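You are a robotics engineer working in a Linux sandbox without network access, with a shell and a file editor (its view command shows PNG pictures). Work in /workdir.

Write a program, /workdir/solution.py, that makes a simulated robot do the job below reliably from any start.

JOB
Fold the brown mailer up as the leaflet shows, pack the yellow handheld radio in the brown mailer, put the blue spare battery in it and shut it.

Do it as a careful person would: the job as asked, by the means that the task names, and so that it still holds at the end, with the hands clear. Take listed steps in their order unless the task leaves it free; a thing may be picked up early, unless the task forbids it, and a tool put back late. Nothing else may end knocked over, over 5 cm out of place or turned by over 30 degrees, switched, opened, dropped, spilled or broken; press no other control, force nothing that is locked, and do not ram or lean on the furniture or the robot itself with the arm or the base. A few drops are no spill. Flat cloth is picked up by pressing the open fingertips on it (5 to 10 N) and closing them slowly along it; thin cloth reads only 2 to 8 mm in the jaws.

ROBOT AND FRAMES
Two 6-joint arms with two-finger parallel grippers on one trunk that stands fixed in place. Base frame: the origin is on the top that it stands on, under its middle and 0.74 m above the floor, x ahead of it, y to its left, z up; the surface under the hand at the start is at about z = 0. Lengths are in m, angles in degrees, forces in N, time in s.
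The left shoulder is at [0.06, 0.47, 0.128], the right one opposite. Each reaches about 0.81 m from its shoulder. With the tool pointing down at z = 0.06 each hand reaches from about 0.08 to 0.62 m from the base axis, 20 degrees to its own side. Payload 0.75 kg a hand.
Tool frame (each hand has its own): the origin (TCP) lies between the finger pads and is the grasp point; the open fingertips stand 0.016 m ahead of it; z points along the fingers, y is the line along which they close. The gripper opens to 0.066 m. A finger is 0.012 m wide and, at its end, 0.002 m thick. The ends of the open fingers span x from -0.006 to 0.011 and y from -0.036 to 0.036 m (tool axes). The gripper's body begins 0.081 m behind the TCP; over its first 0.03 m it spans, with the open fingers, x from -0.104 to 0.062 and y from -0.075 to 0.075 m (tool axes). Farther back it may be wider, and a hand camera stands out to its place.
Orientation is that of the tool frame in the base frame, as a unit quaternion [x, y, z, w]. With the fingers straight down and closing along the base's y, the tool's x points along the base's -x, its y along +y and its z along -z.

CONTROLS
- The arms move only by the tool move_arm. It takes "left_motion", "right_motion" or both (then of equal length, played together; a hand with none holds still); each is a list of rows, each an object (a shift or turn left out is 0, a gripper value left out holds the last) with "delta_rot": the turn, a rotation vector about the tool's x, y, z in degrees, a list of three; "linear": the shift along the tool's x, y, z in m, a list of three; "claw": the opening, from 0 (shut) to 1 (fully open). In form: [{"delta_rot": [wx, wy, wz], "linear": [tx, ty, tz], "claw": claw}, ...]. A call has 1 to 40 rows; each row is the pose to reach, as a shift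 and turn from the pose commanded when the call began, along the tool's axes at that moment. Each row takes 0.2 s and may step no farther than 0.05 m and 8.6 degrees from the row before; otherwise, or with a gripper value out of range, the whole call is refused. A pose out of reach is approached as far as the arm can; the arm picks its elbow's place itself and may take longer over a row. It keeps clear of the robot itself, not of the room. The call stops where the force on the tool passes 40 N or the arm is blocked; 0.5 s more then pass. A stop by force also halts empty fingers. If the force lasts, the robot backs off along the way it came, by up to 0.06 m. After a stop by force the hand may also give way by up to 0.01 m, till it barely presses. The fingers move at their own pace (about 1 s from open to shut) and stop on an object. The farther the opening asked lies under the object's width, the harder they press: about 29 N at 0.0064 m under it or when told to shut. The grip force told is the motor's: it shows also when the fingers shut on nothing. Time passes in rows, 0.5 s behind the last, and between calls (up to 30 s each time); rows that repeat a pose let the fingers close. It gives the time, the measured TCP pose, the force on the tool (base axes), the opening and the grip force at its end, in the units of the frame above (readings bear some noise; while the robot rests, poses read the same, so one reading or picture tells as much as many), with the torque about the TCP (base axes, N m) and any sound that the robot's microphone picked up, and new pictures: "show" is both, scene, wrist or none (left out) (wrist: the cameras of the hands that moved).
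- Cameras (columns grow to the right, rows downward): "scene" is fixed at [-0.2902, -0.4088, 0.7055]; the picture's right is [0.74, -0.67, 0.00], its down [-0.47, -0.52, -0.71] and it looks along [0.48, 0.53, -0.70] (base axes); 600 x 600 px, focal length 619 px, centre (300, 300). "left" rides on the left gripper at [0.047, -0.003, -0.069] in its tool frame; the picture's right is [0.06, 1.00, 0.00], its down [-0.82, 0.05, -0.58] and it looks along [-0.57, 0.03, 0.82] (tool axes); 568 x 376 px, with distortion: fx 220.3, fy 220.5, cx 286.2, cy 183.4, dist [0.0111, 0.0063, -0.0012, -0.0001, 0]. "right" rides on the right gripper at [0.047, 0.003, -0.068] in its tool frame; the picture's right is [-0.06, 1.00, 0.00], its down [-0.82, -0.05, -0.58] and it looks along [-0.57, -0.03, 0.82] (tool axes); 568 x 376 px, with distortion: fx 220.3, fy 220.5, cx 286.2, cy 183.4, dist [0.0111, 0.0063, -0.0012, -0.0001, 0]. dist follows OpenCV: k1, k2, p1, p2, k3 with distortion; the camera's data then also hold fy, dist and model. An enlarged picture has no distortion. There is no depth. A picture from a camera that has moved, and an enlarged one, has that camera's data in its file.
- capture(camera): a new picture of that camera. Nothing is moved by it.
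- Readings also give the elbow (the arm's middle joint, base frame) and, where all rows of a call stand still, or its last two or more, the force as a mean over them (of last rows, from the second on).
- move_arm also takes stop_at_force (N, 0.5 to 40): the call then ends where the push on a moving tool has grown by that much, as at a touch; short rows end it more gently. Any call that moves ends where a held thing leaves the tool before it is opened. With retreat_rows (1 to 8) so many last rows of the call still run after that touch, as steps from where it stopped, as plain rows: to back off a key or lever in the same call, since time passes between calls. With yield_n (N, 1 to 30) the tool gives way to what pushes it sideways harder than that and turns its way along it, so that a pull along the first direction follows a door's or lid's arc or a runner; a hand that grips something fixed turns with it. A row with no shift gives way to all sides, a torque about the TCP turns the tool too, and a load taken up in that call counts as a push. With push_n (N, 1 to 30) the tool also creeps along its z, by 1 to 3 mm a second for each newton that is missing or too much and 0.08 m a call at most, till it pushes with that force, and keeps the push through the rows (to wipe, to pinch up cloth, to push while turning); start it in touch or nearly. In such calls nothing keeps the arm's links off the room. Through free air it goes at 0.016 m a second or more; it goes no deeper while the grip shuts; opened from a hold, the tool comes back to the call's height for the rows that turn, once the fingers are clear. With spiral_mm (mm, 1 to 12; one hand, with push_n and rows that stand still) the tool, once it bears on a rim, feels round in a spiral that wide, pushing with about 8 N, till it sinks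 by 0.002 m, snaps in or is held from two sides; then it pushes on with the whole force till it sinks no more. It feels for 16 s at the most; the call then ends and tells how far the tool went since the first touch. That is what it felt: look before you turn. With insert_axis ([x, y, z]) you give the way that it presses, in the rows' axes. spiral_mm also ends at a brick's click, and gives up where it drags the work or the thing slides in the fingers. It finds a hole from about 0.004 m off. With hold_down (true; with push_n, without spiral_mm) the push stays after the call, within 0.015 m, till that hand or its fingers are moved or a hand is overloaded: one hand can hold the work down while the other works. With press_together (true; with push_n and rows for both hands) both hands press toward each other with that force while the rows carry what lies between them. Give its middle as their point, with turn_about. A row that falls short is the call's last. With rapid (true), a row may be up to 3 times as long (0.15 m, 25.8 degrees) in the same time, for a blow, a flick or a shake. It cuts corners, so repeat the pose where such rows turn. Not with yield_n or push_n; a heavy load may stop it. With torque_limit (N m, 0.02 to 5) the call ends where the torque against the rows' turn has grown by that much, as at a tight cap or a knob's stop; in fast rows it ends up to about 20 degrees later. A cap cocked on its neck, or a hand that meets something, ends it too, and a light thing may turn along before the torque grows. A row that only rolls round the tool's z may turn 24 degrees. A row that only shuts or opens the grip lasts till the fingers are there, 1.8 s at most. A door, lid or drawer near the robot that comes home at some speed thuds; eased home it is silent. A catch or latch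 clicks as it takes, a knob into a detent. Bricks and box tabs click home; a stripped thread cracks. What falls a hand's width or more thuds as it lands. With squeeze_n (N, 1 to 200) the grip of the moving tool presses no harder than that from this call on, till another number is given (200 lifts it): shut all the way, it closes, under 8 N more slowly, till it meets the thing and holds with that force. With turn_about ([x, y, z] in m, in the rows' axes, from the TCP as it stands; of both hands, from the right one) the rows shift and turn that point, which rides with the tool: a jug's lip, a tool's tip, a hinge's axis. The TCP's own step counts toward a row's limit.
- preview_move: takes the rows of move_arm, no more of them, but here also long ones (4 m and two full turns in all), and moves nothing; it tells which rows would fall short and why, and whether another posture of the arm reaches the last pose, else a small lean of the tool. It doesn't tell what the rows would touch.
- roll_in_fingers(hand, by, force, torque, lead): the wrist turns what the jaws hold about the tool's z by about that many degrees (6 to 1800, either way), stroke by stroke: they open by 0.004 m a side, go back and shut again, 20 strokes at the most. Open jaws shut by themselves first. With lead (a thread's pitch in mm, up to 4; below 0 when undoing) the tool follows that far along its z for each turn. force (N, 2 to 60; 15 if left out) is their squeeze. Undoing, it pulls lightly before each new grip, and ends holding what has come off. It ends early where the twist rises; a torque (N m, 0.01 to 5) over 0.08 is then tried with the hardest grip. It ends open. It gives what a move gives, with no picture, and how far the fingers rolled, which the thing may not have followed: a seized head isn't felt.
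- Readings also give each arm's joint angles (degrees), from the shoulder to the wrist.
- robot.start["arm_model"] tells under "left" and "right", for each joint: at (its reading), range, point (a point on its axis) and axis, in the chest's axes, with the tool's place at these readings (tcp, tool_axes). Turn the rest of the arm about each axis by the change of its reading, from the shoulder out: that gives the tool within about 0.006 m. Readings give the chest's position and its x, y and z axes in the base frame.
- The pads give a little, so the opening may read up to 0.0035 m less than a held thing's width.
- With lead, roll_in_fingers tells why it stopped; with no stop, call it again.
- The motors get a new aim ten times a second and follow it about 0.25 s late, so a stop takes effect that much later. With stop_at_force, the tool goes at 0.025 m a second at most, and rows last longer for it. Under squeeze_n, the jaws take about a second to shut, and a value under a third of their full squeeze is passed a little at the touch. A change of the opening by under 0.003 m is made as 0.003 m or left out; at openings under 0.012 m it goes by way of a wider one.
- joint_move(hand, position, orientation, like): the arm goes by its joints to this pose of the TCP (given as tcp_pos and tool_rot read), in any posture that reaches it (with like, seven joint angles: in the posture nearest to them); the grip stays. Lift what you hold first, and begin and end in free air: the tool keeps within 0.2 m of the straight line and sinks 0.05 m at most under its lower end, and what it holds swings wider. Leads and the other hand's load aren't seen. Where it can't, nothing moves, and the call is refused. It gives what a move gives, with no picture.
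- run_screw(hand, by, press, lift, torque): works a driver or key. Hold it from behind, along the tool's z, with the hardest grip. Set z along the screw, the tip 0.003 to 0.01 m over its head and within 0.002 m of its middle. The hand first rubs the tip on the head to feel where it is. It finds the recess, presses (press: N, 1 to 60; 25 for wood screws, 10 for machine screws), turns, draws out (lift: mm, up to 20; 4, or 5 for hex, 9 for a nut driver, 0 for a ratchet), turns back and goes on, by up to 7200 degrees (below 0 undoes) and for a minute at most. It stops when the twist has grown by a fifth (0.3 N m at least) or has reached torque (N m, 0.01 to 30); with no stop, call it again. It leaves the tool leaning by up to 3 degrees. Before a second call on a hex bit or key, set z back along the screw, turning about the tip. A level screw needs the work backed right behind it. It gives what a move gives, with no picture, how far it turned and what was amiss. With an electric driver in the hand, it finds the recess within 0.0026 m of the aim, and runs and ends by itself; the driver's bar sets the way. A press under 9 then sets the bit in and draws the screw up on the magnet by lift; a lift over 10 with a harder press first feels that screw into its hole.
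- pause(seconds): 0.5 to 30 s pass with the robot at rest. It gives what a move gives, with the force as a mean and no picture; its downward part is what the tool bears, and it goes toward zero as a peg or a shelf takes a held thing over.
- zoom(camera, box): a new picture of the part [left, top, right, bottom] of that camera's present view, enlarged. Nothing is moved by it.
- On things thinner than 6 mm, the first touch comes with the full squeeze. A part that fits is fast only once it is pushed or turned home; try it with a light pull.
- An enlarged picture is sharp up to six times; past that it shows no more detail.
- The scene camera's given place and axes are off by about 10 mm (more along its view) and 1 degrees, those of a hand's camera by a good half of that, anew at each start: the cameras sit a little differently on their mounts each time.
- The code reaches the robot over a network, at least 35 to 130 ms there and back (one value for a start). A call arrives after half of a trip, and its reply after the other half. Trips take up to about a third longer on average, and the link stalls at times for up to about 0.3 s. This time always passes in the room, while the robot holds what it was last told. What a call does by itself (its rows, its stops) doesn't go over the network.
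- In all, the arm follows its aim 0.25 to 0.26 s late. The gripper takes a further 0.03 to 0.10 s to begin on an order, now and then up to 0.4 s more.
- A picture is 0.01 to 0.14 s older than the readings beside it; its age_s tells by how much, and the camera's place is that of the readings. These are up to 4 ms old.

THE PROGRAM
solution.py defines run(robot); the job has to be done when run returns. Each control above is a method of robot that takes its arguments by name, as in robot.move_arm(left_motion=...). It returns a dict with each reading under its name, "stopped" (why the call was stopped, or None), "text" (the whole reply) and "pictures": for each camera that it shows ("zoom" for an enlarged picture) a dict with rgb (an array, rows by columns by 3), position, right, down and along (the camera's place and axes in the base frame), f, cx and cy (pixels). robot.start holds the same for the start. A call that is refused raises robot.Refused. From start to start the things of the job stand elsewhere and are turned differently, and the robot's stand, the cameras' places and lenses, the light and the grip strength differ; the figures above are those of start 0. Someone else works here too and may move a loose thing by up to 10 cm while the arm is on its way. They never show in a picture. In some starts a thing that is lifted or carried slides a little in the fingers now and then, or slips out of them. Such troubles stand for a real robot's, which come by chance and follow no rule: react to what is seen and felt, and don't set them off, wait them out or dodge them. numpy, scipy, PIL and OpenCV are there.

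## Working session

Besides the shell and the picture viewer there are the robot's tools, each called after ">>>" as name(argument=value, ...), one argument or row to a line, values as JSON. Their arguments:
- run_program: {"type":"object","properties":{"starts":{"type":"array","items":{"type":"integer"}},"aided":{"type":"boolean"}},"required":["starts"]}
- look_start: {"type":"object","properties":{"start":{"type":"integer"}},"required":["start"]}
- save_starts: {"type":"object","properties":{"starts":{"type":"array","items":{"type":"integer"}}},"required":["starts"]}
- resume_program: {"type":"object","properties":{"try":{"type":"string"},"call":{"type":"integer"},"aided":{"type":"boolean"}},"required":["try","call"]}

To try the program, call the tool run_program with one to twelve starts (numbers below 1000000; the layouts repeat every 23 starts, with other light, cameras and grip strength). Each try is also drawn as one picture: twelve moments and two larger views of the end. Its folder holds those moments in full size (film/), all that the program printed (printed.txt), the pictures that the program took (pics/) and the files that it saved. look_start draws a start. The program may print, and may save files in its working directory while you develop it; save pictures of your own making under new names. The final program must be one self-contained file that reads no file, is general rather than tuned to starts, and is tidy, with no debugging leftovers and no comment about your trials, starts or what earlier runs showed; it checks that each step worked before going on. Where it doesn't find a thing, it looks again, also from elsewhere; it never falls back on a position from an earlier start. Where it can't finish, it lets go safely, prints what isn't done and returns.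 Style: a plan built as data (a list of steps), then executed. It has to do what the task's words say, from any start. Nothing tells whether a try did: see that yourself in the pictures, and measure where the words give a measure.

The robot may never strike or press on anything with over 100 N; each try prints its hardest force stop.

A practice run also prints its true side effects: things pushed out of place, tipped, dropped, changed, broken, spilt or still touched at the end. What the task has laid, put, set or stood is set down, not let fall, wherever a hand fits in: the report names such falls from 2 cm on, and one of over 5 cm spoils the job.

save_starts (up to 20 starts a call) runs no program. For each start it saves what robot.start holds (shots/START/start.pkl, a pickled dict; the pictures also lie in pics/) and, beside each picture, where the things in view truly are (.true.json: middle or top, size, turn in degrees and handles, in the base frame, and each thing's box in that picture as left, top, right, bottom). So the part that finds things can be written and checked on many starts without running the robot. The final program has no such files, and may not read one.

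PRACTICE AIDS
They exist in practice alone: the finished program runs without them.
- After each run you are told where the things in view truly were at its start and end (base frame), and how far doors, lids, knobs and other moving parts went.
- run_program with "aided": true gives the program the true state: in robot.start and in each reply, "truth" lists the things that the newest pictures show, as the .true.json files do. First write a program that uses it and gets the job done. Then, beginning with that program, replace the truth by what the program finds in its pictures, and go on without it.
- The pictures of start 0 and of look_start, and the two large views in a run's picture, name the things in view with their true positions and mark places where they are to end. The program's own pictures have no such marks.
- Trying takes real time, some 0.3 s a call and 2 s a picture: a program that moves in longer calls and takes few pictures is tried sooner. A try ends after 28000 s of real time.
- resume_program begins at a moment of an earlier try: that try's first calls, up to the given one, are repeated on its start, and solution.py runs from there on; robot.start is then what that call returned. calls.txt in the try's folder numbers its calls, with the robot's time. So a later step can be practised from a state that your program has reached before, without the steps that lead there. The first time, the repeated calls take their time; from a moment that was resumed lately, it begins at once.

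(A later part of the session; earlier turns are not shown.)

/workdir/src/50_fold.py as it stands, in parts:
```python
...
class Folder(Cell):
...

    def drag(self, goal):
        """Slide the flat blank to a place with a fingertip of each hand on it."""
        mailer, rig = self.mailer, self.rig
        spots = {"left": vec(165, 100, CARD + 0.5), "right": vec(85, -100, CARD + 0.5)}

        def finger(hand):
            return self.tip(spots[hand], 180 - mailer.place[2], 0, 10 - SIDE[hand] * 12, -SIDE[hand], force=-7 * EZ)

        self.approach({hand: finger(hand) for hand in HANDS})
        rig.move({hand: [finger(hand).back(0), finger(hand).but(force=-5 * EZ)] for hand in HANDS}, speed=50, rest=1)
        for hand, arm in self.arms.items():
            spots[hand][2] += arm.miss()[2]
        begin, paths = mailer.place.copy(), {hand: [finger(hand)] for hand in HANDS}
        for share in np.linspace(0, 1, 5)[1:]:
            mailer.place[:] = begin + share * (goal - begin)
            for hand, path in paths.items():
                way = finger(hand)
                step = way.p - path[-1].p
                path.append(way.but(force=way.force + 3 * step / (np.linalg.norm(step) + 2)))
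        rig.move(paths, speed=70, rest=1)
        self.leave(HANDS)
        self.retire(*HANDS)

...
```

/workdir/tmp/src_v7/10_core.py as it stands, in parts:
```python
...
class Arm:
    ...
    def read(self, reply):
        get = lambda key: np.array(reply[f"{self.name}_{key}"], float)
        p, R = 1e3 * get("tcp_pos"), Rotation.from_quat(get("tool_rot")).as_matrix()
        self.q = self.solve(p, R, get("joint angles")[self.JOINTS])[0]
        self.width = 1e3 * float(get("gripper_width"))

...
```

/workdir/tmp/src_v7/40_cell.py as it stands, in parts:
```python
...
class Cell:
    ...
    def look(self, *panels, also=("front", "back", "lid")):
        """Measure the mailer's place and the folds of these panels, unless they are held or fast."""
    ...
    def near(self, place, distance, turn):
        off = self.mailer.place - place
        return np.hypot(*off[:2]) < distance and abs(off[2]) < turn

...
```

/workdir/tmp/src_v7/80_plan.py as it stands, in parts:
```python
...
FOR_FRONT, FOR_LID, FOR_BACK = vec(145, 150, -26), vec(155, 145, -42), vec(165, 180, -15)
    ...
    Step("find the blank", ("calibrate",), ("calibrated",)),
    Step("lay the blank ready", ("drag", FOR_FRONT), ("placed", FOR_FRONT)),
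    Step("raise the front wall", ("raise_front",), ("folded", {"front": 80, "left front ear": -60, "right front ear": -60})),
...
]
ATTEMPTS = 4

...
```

>>> resume_program(
  try="075_start48",
  call=37,
  aided=true,
)

```text
start 48: the program ran to its end; ended at 109 s after 29 calls; force stops 0; side effects: none; picture: runs/079_start48/film.png
truly, at the start (base frame, m): brown mailer middle [0.159, 0.119, 0.002], turned -57.0 degrees; yellow handheld radio middle [0.16, -0.244, 0.021], turned -79.0 degrees; brown mailer inside top [0.162, 0.121, 0.003], turned -57.0 degrees; blue spare battery middle [0.06, -0.254, 0.019], turned -86.0 degrees; brown mailer right back ear middle [0.291, 0.071, 0.002], turned to 0.0 degrees (shut 90.0, open 0.0); brown mailer right outer wall middle [0.226, 0.015, 0.002], turned to -0.0 degrees (shut 90.0, open 0.0); brown mailer right wall top middle [0.245, -0.015, 0.002], turned to 0.0 degrees (shut 90.0, open 0.0); brown mailer right inner wall middle [0.265, -0.045, 0.002], turned to 0.0 degrees (shut 90.0, open 0.0); brown mailer right lid wing middle [0.359, 0.125, 0.002], turned to 0.0 degrees (shut 90.0, open 0.0); brown mailer back wall middle [0.231, 0.166, 0.002], turned to -0.0 degrees (shut 90.0, open 0.0); brown mailer right front ear middle [0.148, -0.021, 0.002], turned to -0.0 degrees (shut 90.0, open 0.0); brown mailer lid middle [0.303, 0.212, 0.002], turned to -0.0 degrees (shut 90.0, open 0.0); brown mailer front wall middle [0.086, 0.072, 0.002], turned to 0.0 degrees (shut 90.0, open 0.0); mailer leaflet middle [0.562, 0.004, 0.133], turned -104.0 degrees; brown mailer tuck flap middle [0.371, 0.256, 0.002], turned to -0.0 degrees (shut 90.0, open 0.0); brown mailer left back ear middle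 [0.17, 0.258, 0.002], turned to 0.0 degrees (shut 90.0, open 0.0)
truly, at the end (base frame, m): brown mailer middle [0.15, 0.152, 0.002], turned -109.0 degrees; yellow handheld radio middle [0.16, -0.244, 0.021], turned -79.0 degrees; brown mailer inside top [0.153, 0.151, 0.003], turned -109.0 degrees; blue spare battery middle [0.06, -0.254, 0.019], turned -86.0 degrees; brown mailer left front ear middle [0.127, 0.277, 0.032], turned to -10.6 degrees (shut 90.0, open 0.0); brown mailer left wall top middle [0.201, 0.303, 0.002], turned to 0.0 degrees (shut 90.0, open 0.0); brown mailer right back ear middle [0.195, 0.02, 0.002], turned to 0.3 degrees (shut 90.0, open 0.0); brown mailer left outer wall middle [0.189, 0.269, 0.002], turned to -0.0 degrees (shut 90.0, open 0.0); brown mailer left inner wall middle [0.212, 0.337, 0.002], turned to 0.0 degrees (shut 90.0, open 0.0); brown mailer right lid wing middle [0.279, -0.001, 0.002], turned to 0.4 degrees (shut 90.0, open 0.0); brown mailer left back ear middle [0.266, 0.231, 0.002], turned to 0.2 degrees (shut 90.0, open 0.0); brown mailer right outer wall middle [0.11, 0.035, 0.002], turned to 0.0 degrees (shut 90.0, open 0.0); brown mailer right wall top middle [0.099, 0.001, 0.002], turned to 0.0 degrees (shut 90.0, open 0.0); brown mailer right inner wall middle [0.087, -0.032, 0.002], turned to 0.1 degrees (shut 90.0, open 0.0); brown mailer right front ear middle [0.057, 0.067, 0.032], turned to -10.6 degrees (shut 90.0, open 0.0); brown mailer front wall middle [0.096, 0.17, 0.034], turned to 85.7 degrees (shut 90.0, open 0.0)
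truly, parts that move: brown mailer right back ear turns from 90 (shut) to 0 (open) degrees: 0 at the start, 0 to 0.3 on the way, 0.3 at the end; brown mailer right outer wall turns from 90 (shut) to 0 (open) degrees: -0 at the start, -0 to 0.8 on the way, 0 at the end; brown mailer right wall top turns from 90 (shut) to 0 (open) degrees: 0 at the start, 0 to 0 on the way, 0 at the end; brown mailer right inner wall turns from 90 (shut) to 0 (open) degrees: 0 at the start, 0 to 0.1 on the way, 0.1 at the end; brown mailer right lid wing turns from 90 (shut) to 0 (open) degrees: 0 at the start, 0 to 0.4 on the way, 0.4 at the end; brown mailer back wall turns from 90 (shut) to 0 (open) degrees: -0 at the start, -0 to 0.8 on the way, -0 at the end; brown mailer right front ear turns from 90 (shut) to 0 (open) degrees: -0 at the start, -27.8 to 0.7 on the way, -10.6 at the end; brown mailer lid turns from 90 (shut) to 0 (open) degrees: -0 at the start, -0.2 to 0.1 on the way, 0 at the end
LEFT 20
```

>>> resume_program(
  try="075_start54",
  call=37,
  aided=true,
)

```text
start 54: the program ran to its end; ended at 135 s after 46 calls; force stops 0; side effects: none; picture: runs/080_start54/film.png
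truly, at the start (base frame, m): brown mailer middle [0.142, 0.056, 0.002], turned -75.0 degrees; yellow handheld radio middle [0.213, -0.263, 0.021], turned -81.0 degrees; brown mailer inside top [0.146, 0.058, 0.003], turned -75.0 degrees; blue spare battery middle [0.112, -0.27, 0.019], turned -88.0 degrees; duster middle [0.352, 0.551, 0.018], its own corners [[0.282, 0.526, 0.001], [0.23, 0.578, 0.007], [0.5, 0.556, 0.001], [0.378, 0.436, 0.001]], 28% lying open; black job board middle [0.157, -0.265, 0.012], turned -84.0 degrees; brown mailer left lid wing middle [0.28, 0.202, 0.002], turned to 0.0 degrees (shut 90.0, open 0.0); brown mailer right inner wall middle [0.193, -0.131, 0.002], turned to 0.0 degrees (shut 90.0, open 0.0); brown mailer right wall top middle [0.184, -0.097, 0.002], turned to 0.0 degrees (shut 90.0, open 0.0); brown mailer tuck flap middle [0.385, 0.123, 0.002], turned to -0.0 degrees (shut 90.0, open 0.0); brown mailer left back ear middle [0.194, 0.186, 0.002], turned to 0.0 degrees (shut 90.0, open 0.0)
truly, at the end (base frame, m): brown mailer middle [0.168, 0.134, 0.002], turned -116.0 degrees; yellow handheld radio middle [0.213, -0.263, 0.021], turned -81.0 degrees; brown mailer inside top [0.172, 0.132, 0.003], turned -116.0 degrees; blue spare battery middle [0.112, -0.27, 0.019], turned -88.0 degrees; brown mailer left front ear middle [0.162, 0.26, 0.032], turned to -13.3 degrees (shut 90.0, open 0.0); brown mailer right back ear middle [0.196, -0.004, 0.002], turned to 0.3 degrees (shut 90.0, open 0.0); brown mailer left wall top middle [0.239, 0.277, 0.002], turned to 0.0 degrees (shut 90.0, open 0.0); brown mailer left outer wall middle [0.223, 0.245, 0.002], turned to 0.0 degrees (shut 90.0, open 0.0); brown mailer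 left inner wall middle [0.254, 0.308, 0.002], turned to -0.0 degrees (shut 90.0, open 0.0); brown mailer right lid wing middle [0.277, -0.035, 0.002], turned to 0.3 degrees (shut 90.0, open 0.0); brown mailer right outer wall middle [0.114, 0.023, 0.002], turned to 0.0 degrees (shut 90.0, open 0.0); brown mailer front wall middle [0.118, 0.158, 0.034], turned to 86.7 degrees (shut 90.0, open 0.0); brown mailer right wall top middle [0.098, -0.009, 0.002], turned to -0.0 degrees (shut 90.0, open 0.0); brown mailer back wall middle [0.246, 0.096, 0.002], turned to -0.1 degrees (shut 90.0, open 0.0); brown mailer left back ear middle [0.294, 0.196, 0.002], turned to 0.3 degrees (shut 90.0, open 0.0); brown mailer right inner wall middle [0.083, -0.041, 0.002], turned to -0.0 degrees (shut 90.0, open 0.0)
truly, parts that move: brown mailer left lid wing turns from 90 (shut) to 0 (open) degrees: 0 at the start, 0 to 0.1 on the way, 0.1 at the end; brown mailer right inner wall turns from 90 (shut) to 0 (open) degrees: 0 at the start, 0 to 0 on the way, -0 at the end; brown mailer right wall top turns from 90 (shut) to 0 (open) degrees: 0 at the start, 0 to 0 on the way, -0 at the end; brown mailer tuck flap turns from 90 (shut) to 0 (open) degrees: -0 at the start, -0 to 0.2 on the way, 0.2 at the end; brown mailer left back ear turns from 90 (shut) to 0 (open) degrees: 0 at the start, 0 to 0.4 on the way, 0.3 at the end; brown mailer right back ear turns from 90 (shut) to 0 (open) degrees: 0 at the start, 0 to 0.3 on the way, 0.3 at the end; brown mailer left inner wall turns from 90 (shut) to 0 (open) degrees: -0 at the start, -0.1 to -0 on the way, -0 at the end; brown mailer left wall top turns from 90 (shut) to 0 (open) degrees: -0 at the start, -0.2 to -0 on the way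, 0 at the end
Trouble with the step 'raise the front wall': the left hand did not get the front; its fingers stand 8 mm apart.
LEFT 20
```

>>> resume_program(
  try="075_start58",
  call=37,
  aided=true,
)

```text
start 58: the program ran to its end; ended at 112 s after 29 calls; force stops 0; side effects: none; picture: runs/081_start58/film.png
truly, at the start (base frame, m): brown mailer middle [0.141, 0.109, 0.002], turned -93.0 degrees; yellow handheld radio middle [0.17, -0.261, 0.021], turned -79.0 degrees; brown mailer inside top [0.145, 0.109, 0.003], turned -93.0 degrees; blue spare battery middle [0.07, -0.271, 0.019], turned -86.0 degrees; brown mailer right lid wing middle [0.307, -0.003, 0.002], turned to 0.0 degrees (shut 90.0, open 0.0); brown mailer tuck flap middle [0.394, 0.096, 0.002], turned to -0.0 degrees (shut 90.0, open 0.0); brown mailer lid middle [0.313, 0.1, 0.002], turned to -0.0 degrees (shut 90.0, open 0.0); brown mailer right back ear middle [0.221, -0.007, 0.002], turned to 0.0 degrees (shut 90.0, open 0.0); brown mailer back wall middle [0.228, 0.105, 0.002], turned to -0.0 degrees (shut 90.0, open 0.0); brown mailer left lid wing middle [0.318, 0.204, 0.002], turned to 0.0 degrees (shut 90.0, open 0.0); mailer leaflet middle [0.545, 0.18, 0.133], turned -89.0 degrees; brown mailer right outer wall middle [0.135, -0.014, 0.002], turned to -0.0 degrees (shut 90.0, open 0.0); brown mailer left back ear middle [0.232, 0.216, 0.002], turned to 0.0 degrees (shut 90.0, open 0.0); brown mailer right wall top middle [0.133, -0.05, 0.002], turned to 0.0 degrees (shut 90.0, open 0.0); brown mailer right inner wall middle [0.132, -0.086, 0.002], turned to 0.0 degrees (shut 90.0, open 0.0); black job board middle [0.114, -0.265, 0.012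], turned -82.0 degrees
truly, at the end (base frame, m): brown mailer middle [0.157, 0.14, 0.002], turned -114.0 degrees; yellow handheld radio middle [0.17, -0.261, 0.021], turned -79.0 degrees; brown mailer inside top [0.16, 0.138, 0.003], turned -114.0 degrees; blue spare battery middle [0.07, -0.271, 0.019], turned -86.0 degrees; brown mailer left front ear middle [0.147, 0.266, 0.032], turned to -11.2 degrees (shut 90.0, open 0.0); brown mailer left wall top middle [0.222, 0.285, 0.002], turned to -0.0 degrees (shut 90.0, open 0.0); brown mailer right back ear middle [0.189, 0.003, 0.002], turned to 0.3 degrees (shut 90.0, open 0.0); brown mailer left outer wall middle [0.207, 0.253, 0.002], turned to 0.0 degrees (shut 90.0, open 0.0); brown mailer left inner wall middle [0.236, 0.317, 0.002], turned to 0.0 degrees (shut 90.0, open 0.0); brown mailer right lid wing middle [0.271, -0.025, 0.002], turned to 0.3 degrees (shut 90.0, open 0.0); brown mailer left back ear middle [0.28, 0.207, 0.002], turned to 0.4 degrees (shut 90.0, open 0.0); brown mailer right outer wall middle [0.106, 0.027, 0.002], turned to 0.0 degrees (shut 90.0, open 0.0); brown mailer right wall top middle [0.092, -0.006, 0.002], turned to 0.0 degrees (shut 90.0, open 0.0); brown mailer front wall middle [0.106, 0.163, 0.034], turned to 86.4 degrees (shut 90.0, open 0.0); brown mailer back wall middle [0.236, 0.104, 0.002], turned to -0.0 degrees (shut 90.0, open 0.0); brown mailer right inner wall middle [0.077, -0.038, 0.002], turned to -0.0 degrees (shut 90.0, open 0.0)
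truly, parts that move: brown mailer right lid wing turns from 90 (shut) to 0 (open) degrees: 0 at the start, 0 to 0.3 on the way, 0.3 at the end; brown mailer tuck flap turns from 90 (shut) to 0 (open) degrees: -0 at the start, -0 to 0.2 on the way, 0.2 at the end; brown mailer lid turns from 90 (shut) to 0 (open) degrees: -0 at the start, -0.1 to 0.1 on the way, 0 at the end; brown mailer right back ear turns from 90 (shut) to 0 (open) degrees: 0 at the start, 0 to 0.3 on the way, 0.3 at the end; brown mailer back wall turns from 90 (shut) to 0 (open) degrees: -0 at the start, -0 to 0.2 on the way, -0 at the end; brown mailer left lid wing turns from 90 (shut) to 0 (open) degrees: 0 at the start, 0 to 0.1 on the way, 0.1 at the end; brown mailer right outer wall turns from 90 (shut) to 0 (open) degrees: -0 at the start, -0 to 0.7 on the way, 0 at the end; brown mailer left back ear turns from 90 (shut) to 0 (open) degrees: 0 at the start, 0 to 0.4 on the way, 0.4 at the end
LEFT 20
```

```bash
cd /workdir && for d in runs/079_start* runs/08[01]_start*; do echo "--- $d"; grep "crack<\|scoop\|^##\|== end" $d/log.txt | grep -v bear_down | cut -c1-200; done
```

```text
--- runs/079_start48
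44 crack<scoop_front l[-115,26,0]e[4,1,-1]F[-13,3,1]w66 r[39,-4,4]e[3,1,0]F[6,0,14]w0 > mai[142,146,2,-17,0]
45 crack<scoop_front l[-96,27,42]e[11,2,1]F[0,0,-2]w66 > mai[144,146,2,-17,0] front=4
46 scoop_front<raise_front l[-134,22,37]e[0,-3,4]F[0,1,2]w66 r[37,-4,4]e[5,1,0]F[2,1,12]w0 > 
50 crack<scoop_front l[-115,27,-1]e[4,2,-1]F[-12,3,3]w66 r[37,-4,4]e[5,1,0]F[6,-6,15]w0 > 
51 crack<scoop_front l[-106,28,38]e[1,3,-3]F[-6,-2,-8]w66 > front=38 Rfe=-7
52 scoop_front<raise_front l[-133,25,35]e[1,0,2]F[1,-1,1]w66 r[34,-4,4]e[6,1,0]F[3,-2,17]w0 > front=14 Rfe=1
53 scoop_front<raise_front l[-63,24,24]e[-2,-1,-1]F[-4,3,0]w20 > mai[149,147,2,-18,0] front=72 Rfe=-1
54 lean_front<scoop_front l[-57,24,25]e[1,-1,0]F[5,-5,0]w2 > front=77
55 release<scoop_front r[65,-29,78]e[2,0,-1]F[1,8,0]w0 > mai[146,148,2,-18,0]
== end call 66 t 108.7 bat[60,-254,19,-86,0] mai[150,152,2,-19,0] front=86 Lfe=-11 Rfe=-11 rad[160,-244,21,-79,0]
## LEFT 20
--- runs/080_start54
43 crack<scoop_front l[-119,26,0]e[0,1,0]F[-15,6,8]w66 r[38,-4,5]e[2,1,0]F[4,1,15]w0 > 
44 crack<scoop_front l[-93,30,38]e[14,5,-3]F[0,-1,-3]w66 > mai[147,130,2,-17,0] front=3
45 scoop_front<raise_front l[-132,24,34]e[2,-1,1]F[0,-1,2]w66 r[40,-4,5]e[4,1,0]F[1,-2,15]w0 > 
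47 crack<scoop_front l[-113,26,1]e[6,1,0]F[-11,3,7]w66 r[40,-4,5]e[4,1,0]F[5,-4,14]w0 > 
48 crack<scoop_front l[-107,29,34]e[0,4,-7]F[-9,-2,-9]w66 > back=2 mai[150,129,3,-18,2] front=29 Rfe=-7
49 scoop_front<raise_front l[-133,24,35]e[0,-1,2]F[0,-1,1]w66 r[37,-4,5]e[6,1,0]F[2,-3,14]w0 > back=0 mai[150,129,2,-18,0] front=9 Rfe=1
50 scoop_front<raise_front l[-77,25,22]e[-17,0,-2]F[-16,10,4]w22 > back=2 mai[164,127,3,-23,2] front=40 Rfe=-11
51 lean_front<scoop_front l[-53,25,31]e[5,0,6]F[4,2,10]w8 > back=0 mai[164,129,2,-24,0] front=64 Rfe=-5
## Trouble with the step 'raise the front wall': the left hand did not get the front; its fingers stand 8 mm apart.
69 approach<scoop_front~ l[-125,25,33]e[0,0,1]F[0,0,2]w66 > 
70 scoop_front<raise_front l[-64,24,24]e[-4,-1,0]F[-6,2,0]w21 > front=73
71 lean_front<scoop_front l[-58,24,25]e[0,-1,0]F[2,-3,0]w2 > front=79
72 release<scoop_front r[71,-28,79]e[0,1,0]F[0,6,0]w0 > 
== end call 83 t 134.8 bat[112,-270,19,-88,0] mai[168,134,2,-26,0] front=87 Lfe=-13 Rfe=-13 rad[213,-263,21,-81,0]
## LEFT 20
--- runs/081_start58
44 crack<scoop_front l[-119,25,2]e[0,0,2]F[-15,5,6]w66 r[37,-3,4]e[1,2,0]F[5,2,15]w0 > 
45 crack<scoop_front l[-96,29,43]e[11,4,2]F[0,0,-2]w66 > mai[148,137,2,-22,0] front=2
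46 scoop_front<raise_front l[-133,23,36]e[1,-2,3]F[1,-3,0]w66 r[39,-3,4]e[3,2,0]F[2,-1,16]w0 > 
50 crack<scoop_front l[-115,28,2]e[4,3,2]F[-13,5,10]w66 r[39,-3,4]e[3,2,0]F[6,-3,14]w0 > 
51 crack<scoop_front l[-104,30,37]e[3,5,-4]F[-7,-1,-5]w66 > mai[150,136,2,-22,0] front=36 Rfe=-2
52 scoop_front<raise_front l[-134,26,33]e[0,1,0]F[2,-4,0]w66 r[36,-3,5]e[4,2,0]F[3,-3,14]w0 > front=12
53 scoop_front<raise_front l[-63,26,26]e[-3,1,1]F[-6,4,0]w21 > mai[156,135,2,-24,0] front=66
54 lean_front<scoop_front l[-52,25,27]e[6,0,2]F[6,-4,0]w3 > front=74
55 release<scoop_front r[67,-31,76]e[1,-2,-1]F[0,7,0]w0 > mai[153,137,2,-22,0]
== end call 66 t 111.1 bat[70,-271,19,-86,0] mai[157,140,2,-24,0] front=86 Lfe=-11 Rfe=-11 rad[170,-261,21,-79,0]
## LEFT 20
```

```bash
cd /workdir && for d in runs/07[125]_start*; do echo -n "${d##*/} "; grep -h "^calib" $d/log.txt | grep -o "^calib \[[^]]*\]" | tr '\n' ' ';  awk '/^== 1 /,/^== 2 /' $d/log.txt | grep "drag l\[.*r\[" | sed -n 3p | cut -c1-150 | tr '\n' ' '; awk '/^== 1 /,/^== 2 /' $d/log.txt | grep -o "LOOK.*\]->\[[^]]*\]" | sed 's/.*->//' ; done; awk '/^== 1 /,/^== 2 /' runs/075_start54/log.txt | cut -c1-220
```

```text
071_start102 calib [163. 125.  12.] 33 leave<drag l[163,103,75]e[-1,0,1]F[0,0,-2]w0 r[97,-124,68]e[1,0,-5]F[-1,5,0]w0 >  [147. 143. -20.]
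071_start46 calib [136. 145. -32.] 33 leave<drag l[164,102,74]e[0,0,0]F[0,0,-2]w0 r[97,-123,70]e[0,0,-2]F[0,4,-1]w0 >  [145. 152. -27.]
071_start47 calib [116. 176.  16.] 34 leave<drag l[164,102,73]e[0,-1,0]F[0,-1,-2]w0 r[98,-123,71]e[1,1,-2]F[0,5,0]w0 >  [146. 149. -21.]
071_start49 calib [157. 153.  20.] 33 leave<drag l[166,101,73]e[2,-2,-1]F[-1,0,-2]w0 r[93,-123,72]e[-3,0,0]F[-1,4,-1]w0 >  [145. 147. -20.]
071_start50 calib [113. 147.  -5.] 33 leave<drag l[165,102,72]e[1,-1,-2]F[0,-1,-2]w0 r[99,-122,70]e[2,1,-3]F[0,5,0]w0 >  [142. 150. -22.]
071_start53 calib [145. 130.  33.] 33 leave<drag l[164,101,73]e[0,-1,-1]F[1,-1,-3]w0 r[97,-123,72]e[0,1,-1]F[-2,6,-1]w0 >  [143. 141. -17.]
072_start57 calib [160. 104. -32.] 33 leave<drag l[163,102,77]e[-1,0,2]F[-1,0,-3]w0 r[98,-124,70]e[1,0,-2]F[0,5,-1]w0 >  [145. 150. -27.]
072_start60 calib [153. 146.  -2.] 33 leave<drag l[165,101,73]e[1,-1,-2]F[0,0,-3]w0 r[96,-124,70]e[-1,0,-2]F[-1,6,-1]w0 >  [146. 150. -24.]
072_start64 calib [116. 148.   3.] 33 leave<drag l[164,100,72]e[0,-2,-2]F[-1,1,-2]w0 r[96,-124,70]e[0,0,-1]F[-1,6,0]w0 >  [139. 149. -20.]
072_start66 calib [132. 160.  16.] 33 leave<drag l[166,101,75]e[2,-1,1]F[0,0,-2]w0 r[95,-123,70]e[-2,1,-2]F[-1,5,-1]w0 >  [144. 150. -21.]
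072_start67 calib [150.  96.  -4.] 33 leave<drag l[163,103,72]e[-1,1,-2]F[0,-1,-2]w0 r[97,-122,70]e[0,2,-1]F[-2,4,-1]w0 >  [146. 134. -20.]
072_start68 calib [152. 115.   9.] 33 leave<drag l[164,102,75]e[0,0,0]F[0,0,-1]w0 r[98,-122,72]e[2,2,0]F[0,4,-1]w0 >  [144. 141. -19.]
075_start48 calib [166. 113.  32.] 33 leave<drag l[163,103,75]e[0,0,1]F[0,0,-2]w0 r[98,-121,70]e[1,3,-2]F[-2,6,0]w0 >  [144. 140. -17.]
075_start51 calib [143. 125.  -8.] 33 leave<drag l[166,101,74]e[2,-1,0]F[-1,-1,-2]w0 r[96,-123,71]e[-1,1,-1]F[-1,4,-1]w0 >  [146. 147. -24.]
075_start52 calib [145. 155.   5.] 33 leave<drag l[164,102,74]e[0,0,0]F[0,0,-2]w0 r[96,-123,70]e[-1,0,-2]F[-1,5,-2]w0 >  [147. 150. -22.]
075_start54 calib [143.  55.  15.] 33 leave<drag l[163,102,73]e[-1,0,-1]F[0,0,-4]w0 r[97,-123,70]e[0,0,-2]F[0,5,0]w0 >  [145. 127. -16.]
075_start58 calib [142. 108.  -3.] 33 leave<drag l[162,102,73]e[-1,0,-1]F[-1,0,-2]w0 r[97,-125,69]e[1,-1,-2]F[-1,4,0]w0 >  [145. 137. -20.]
075_start59 calib [ 81. 150.   0.] 33 leave<drag l[164,103,72]e[0,0,-1]F[0,1,-3]w0 r[96,-123,71]e[0,0,-2]F[0,5,-2]w0 >  [142. 150. -23.]
== 1 lay the blank ready call 29 t 49 > 
30 approach<drag~ l[164,100,16]e[-1,0,0]F[0,-1,2]w0 r[84,-106,14]e[0,-2,-1]F[-4,-3,0]w0 > 
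31 drag l[164,100,4]e[-1,0,1]F[0,1,13]w0 r[86,-100,7]e[1,0,3]F[-5,-6,13]w0 > mai[142,58,2,16,0]
32 drag l[164,103,4]e[-1,3,0]F[-6,4,8]w0 r[89,-99,7]e[4,1,0]F[5,-7,12]w0 > mai[143,129,2,-15,0]
33 leave<drag l[163,102,73]e[-1,0,-1]F[0,0,-4]w0 r[97,-123,70]e[0,0,-2]F[0,5,0]w0 > 
34 retire<drag~ l[-7,164,170]e[0,0,0]F[2,-2,2]w66 r[125,-106,170]e[1,0,0]F[1,-7,-2]w66 > 
37 LOOK placed [145. 150. -26.]->[145. 127. -16.] front=-0 back=-1 lid=2 354:485/337:429/370:516 > 
== 2 raise the front wall call 37 t 60 > 
```

```bash
cd /workdir && python3 - <<'E'
p='src/50_fold.py'; s=open(p).read()
s=s.replace('''    def drag(self, goal):
        """Slide the flat blank to a place with a fingertip of each hand on it."""
''','''    def lay_blank(self, goal):
        """Drag the blank till it lies at a place; it lags behind the fingers each time."""
        for _ in range(3):
            if not self.near(goal, 7, 4):
                self.drag(goal)
                self.look()

    def drag(self, goal):
        """Slide the flat blank toward a place with a fingertip of each hand on it."""
''')
open(p,'w').write(s)
p='src/80_plan.py'; s=open(p).read()
s=s.replace('("drag", FOR_FRONT)','("lay_blank", FOR_FRONT)').replace('ATTEMPTS = 4','ATTEMPTS = 5')
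open(p,'w').write(s)
E
python3 dev/build.py
```

```text
(no output)
```

```bash
cd /workdir && awk '/^== 19 /,/^== 21 /' runs/075_start59/log.txt | cut -c1-200
```

```text
== 19 pack the radio call 327 t 522 > back=89 bat[37,-251,19,-91,0] mai[204,8,2,68,0] front=90 Lbe=90 Lfe=90 Linner=90 Lwing=92 Louter=90 Ltop=90 lid=-32 Rbe=90 Rfe=90 Rinner=91 Rwing=92 Router=90 Rto
328 pack~ l[374,75,202]e[0,2,-2]F[0,0,-3]w66 > 
329 sight<seek~ r[-248,-43,228]e[-1,-1,-2]F[3,-1,1]w66 > 
330 FIND radio 10.0 [ 131. -238.  -85.] 0.33 > 
330 FIND radio 10.0 [ 131. -238.  -85.] 0.33 > 
331 sight<seek~ r[-252,-24,129]e[0,0,-1]F[1,0,1]w66 > 
332 FIND radio 10.0 [ 130. -238.  -85.] 0.41 > 
332 FIND radio 10.0 [ 130. -238.  -85.] 0.41 > 
333 sight<seek~ r[-252,-24,64]e[0,-1,-1]F[1,0,2]w66 > 
334 FIND radio 10.0 [ 130. -238.  -85.] 0.46 > 
334 FIND radio 10.0 [ 130. -238.  -84.] 0.46 > 
335 pick<pack r[-252,-24,42]e[1,-1,0]F[0,-1,2]w66 > 
336 pick<pack r[-252,-23,19]e[0,0,-1]F[1,0,2]w49 > 
337 pick<pack r[-253,-24,92]e[0,-1,-2]F[0,-1,-4]w49 > rad[136,-251,94,-85,0]
338 pack r[0,15,78]e[0,-1,-3]F[-7,0,-1]w49 > rad[203,8,79,-22,1]
341 set_down<pack r[-1,15,13]e[-1,-1,1]F[-1,0,9]w49 > rad[203,7,14,-22,0]
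342 set_down<pack r[0,15,53]e[0,-1,1]F[0,1,-3]w54 > 
343 packed r[-16,-1,116]e[-1,-1,1]F[0,1,-2]w66 > 
344 FIND radio 3.0 [184.   7. -23.] 0.49 > 
345 packed r[-110,-1,131]e[0,-1,1]F[6,0,1]w66 > 
== 20 put the spare battery in call 345 t 550 > 
346 pack~ l[376,73,206]e[2,1,2]F[-1,1,-2]w66 > 
347 sight<seek~ r[-247,-41,228]e[0,1,-2]F[5,0,2]w66 > 
348 FIND battery 10.0 [  35. -254.   88.] 0.53 > 
348 FIND battery 10.0 [  35. -254.   88.] 0.53 > 
349 sight<seek~ r[-300,60,129]e[1,-1,-1]F[4,1,2]w66 > 
350 FIND battery 10.0 [  31. -254.  -91.] 0.38 > 
350 FIND battery 10.0 [  31. -254.  -91.] 0.38 > 
351 sight<seek~ r[-302,63,64]e[1,0,-1]F[1,0,1]w66 > 
352 FIND battery 10.0 [  30. -255.  -92.] 0.39 > 
352 FIND battery 10.0 [  30. -254.  -91.] 0.39 > 
353 pick<pack r[-303,63,37]e[1,-1,0]F[1,-1,2]w66 > 
356 pick<pack r[-305,63,14]e[-1,-1,-1]F[-1,1,2]w43 > bat[35,-251,18,-91,0]
   !! 357 ['stopped in row 3 (right hand): the held thing left the tool; the commanded pose is now the measured one']
357 pick<pack r[-304,63,89]e[0,-1,0]F[0,-1,-3]w34 > bat[36,-249,19,-92,0]
## Trouble with the step 'put the spare battery in': the battery slipped out of the right hand.
360 withdraw<recover l[377,74,274]e[1,0,-2]F[-1,3,-3]w66 > 
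361 withdraw<recover r[-304,63,158]e[0,0,-1]F[0,-1,-2]w34 > 
362 withdraw<recover~ l[377,40,225]e[1,-1,1]F[1,-2,1]w66 > 
363 withdraw<recover~ r[-267,82,222]e[0,-2,-2]F[-2,-1,-1]w34 > 
364 recover~ l[88,41,234]e[0,0,-1]F[3,2,-3]w66 r[-93,-31,234]e[0,-1,-1]F[-4,0,-4]w66 > 
367 LOOK recover [201.   5.  69.]->[200.   4.  68.] lid=-34 48:134/161:272/371:468 > 
368 retire<recover~ l[188,63,169]e[-1,0,-1]F[-3,-2,1]w66 r[-136,-64,169]e[0,0,-1]F[5,0,2]w66 > mai[204,8,2,70,0] tuck=48
369 packed r[-15,-1,114]e[0,-1,-1]F[-2,-2,0]w66 > 
370 FIND battery 25.0 None -0.00 > 
371 packed r[-109,0,130]e[1,0,0]F[5,0,1]w66 > 
372 pack~ l[376,73,204]e[0,0,0]F[-1,0,-2]w66 > 
373 sight<seek~ r[-245,-44,231]e[1,0,1]F[3,1,3]w66 > 
374 FIND battery 10.0 [  34. -251.   88.] 0.52 > 
374 FIND battery 10.0 [  34. -251.   88.] 0.52 > 
375 sight<seek~ r[-298,60,130]e[0,0,0]F[3,1,1]w66 > 
376 FIND battery 10.0 [  30. -252.  -91.] 0.38 > 
376 FIND battery 10.0 [  30. -252.  -91.] 0.38 > 
377 sight<seek~ r[-300,64,65]e[0,0,0]F[1,0,2]w66 > 
378 FIND battery 10.0 [  29. -252.  -92.] 0.38 > 
378 FIND battery 10.0 [  29. -252.  -92.] 0.38 > 
379 pick<pack r[-300,64,37]e[1,0,0]F[1,0,1]w66 > 
380 pick<pack r[-301,65,14]e[0,0,-1]F[2,1,2]w43 > bat[33,-248,18,-92,0]
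381 pick<pack r[-301,64,88]e[0,0,-1]F[0,1,-4]w43 > bat[33,-248,92,-92,0]
382 pack r[0,16,75]e[0,0,-1]F[-5,0,-1]w43 > bat[186,13,79,-22,1]
383 set_down<pack r[0,16,30]e[0,0,1]F[0,1,8]w43 > bat[186,13,33,-22,0]
384 set_down<pack r[0,15,69]e[0,-1,0]F[0,1,-3]w49 > 
385 packed r[-15,-1,117]e[0,-1,2]F[-1,0,-2]w66 > 
386 FIND battery 25.0 [184.   9. -22.] 0.33 > 
387 packed r[-108,0,129]e[2,0,-1]F[5,0,1]w66 > 
== 21 bring the lid over call 387 t 605 > 
```

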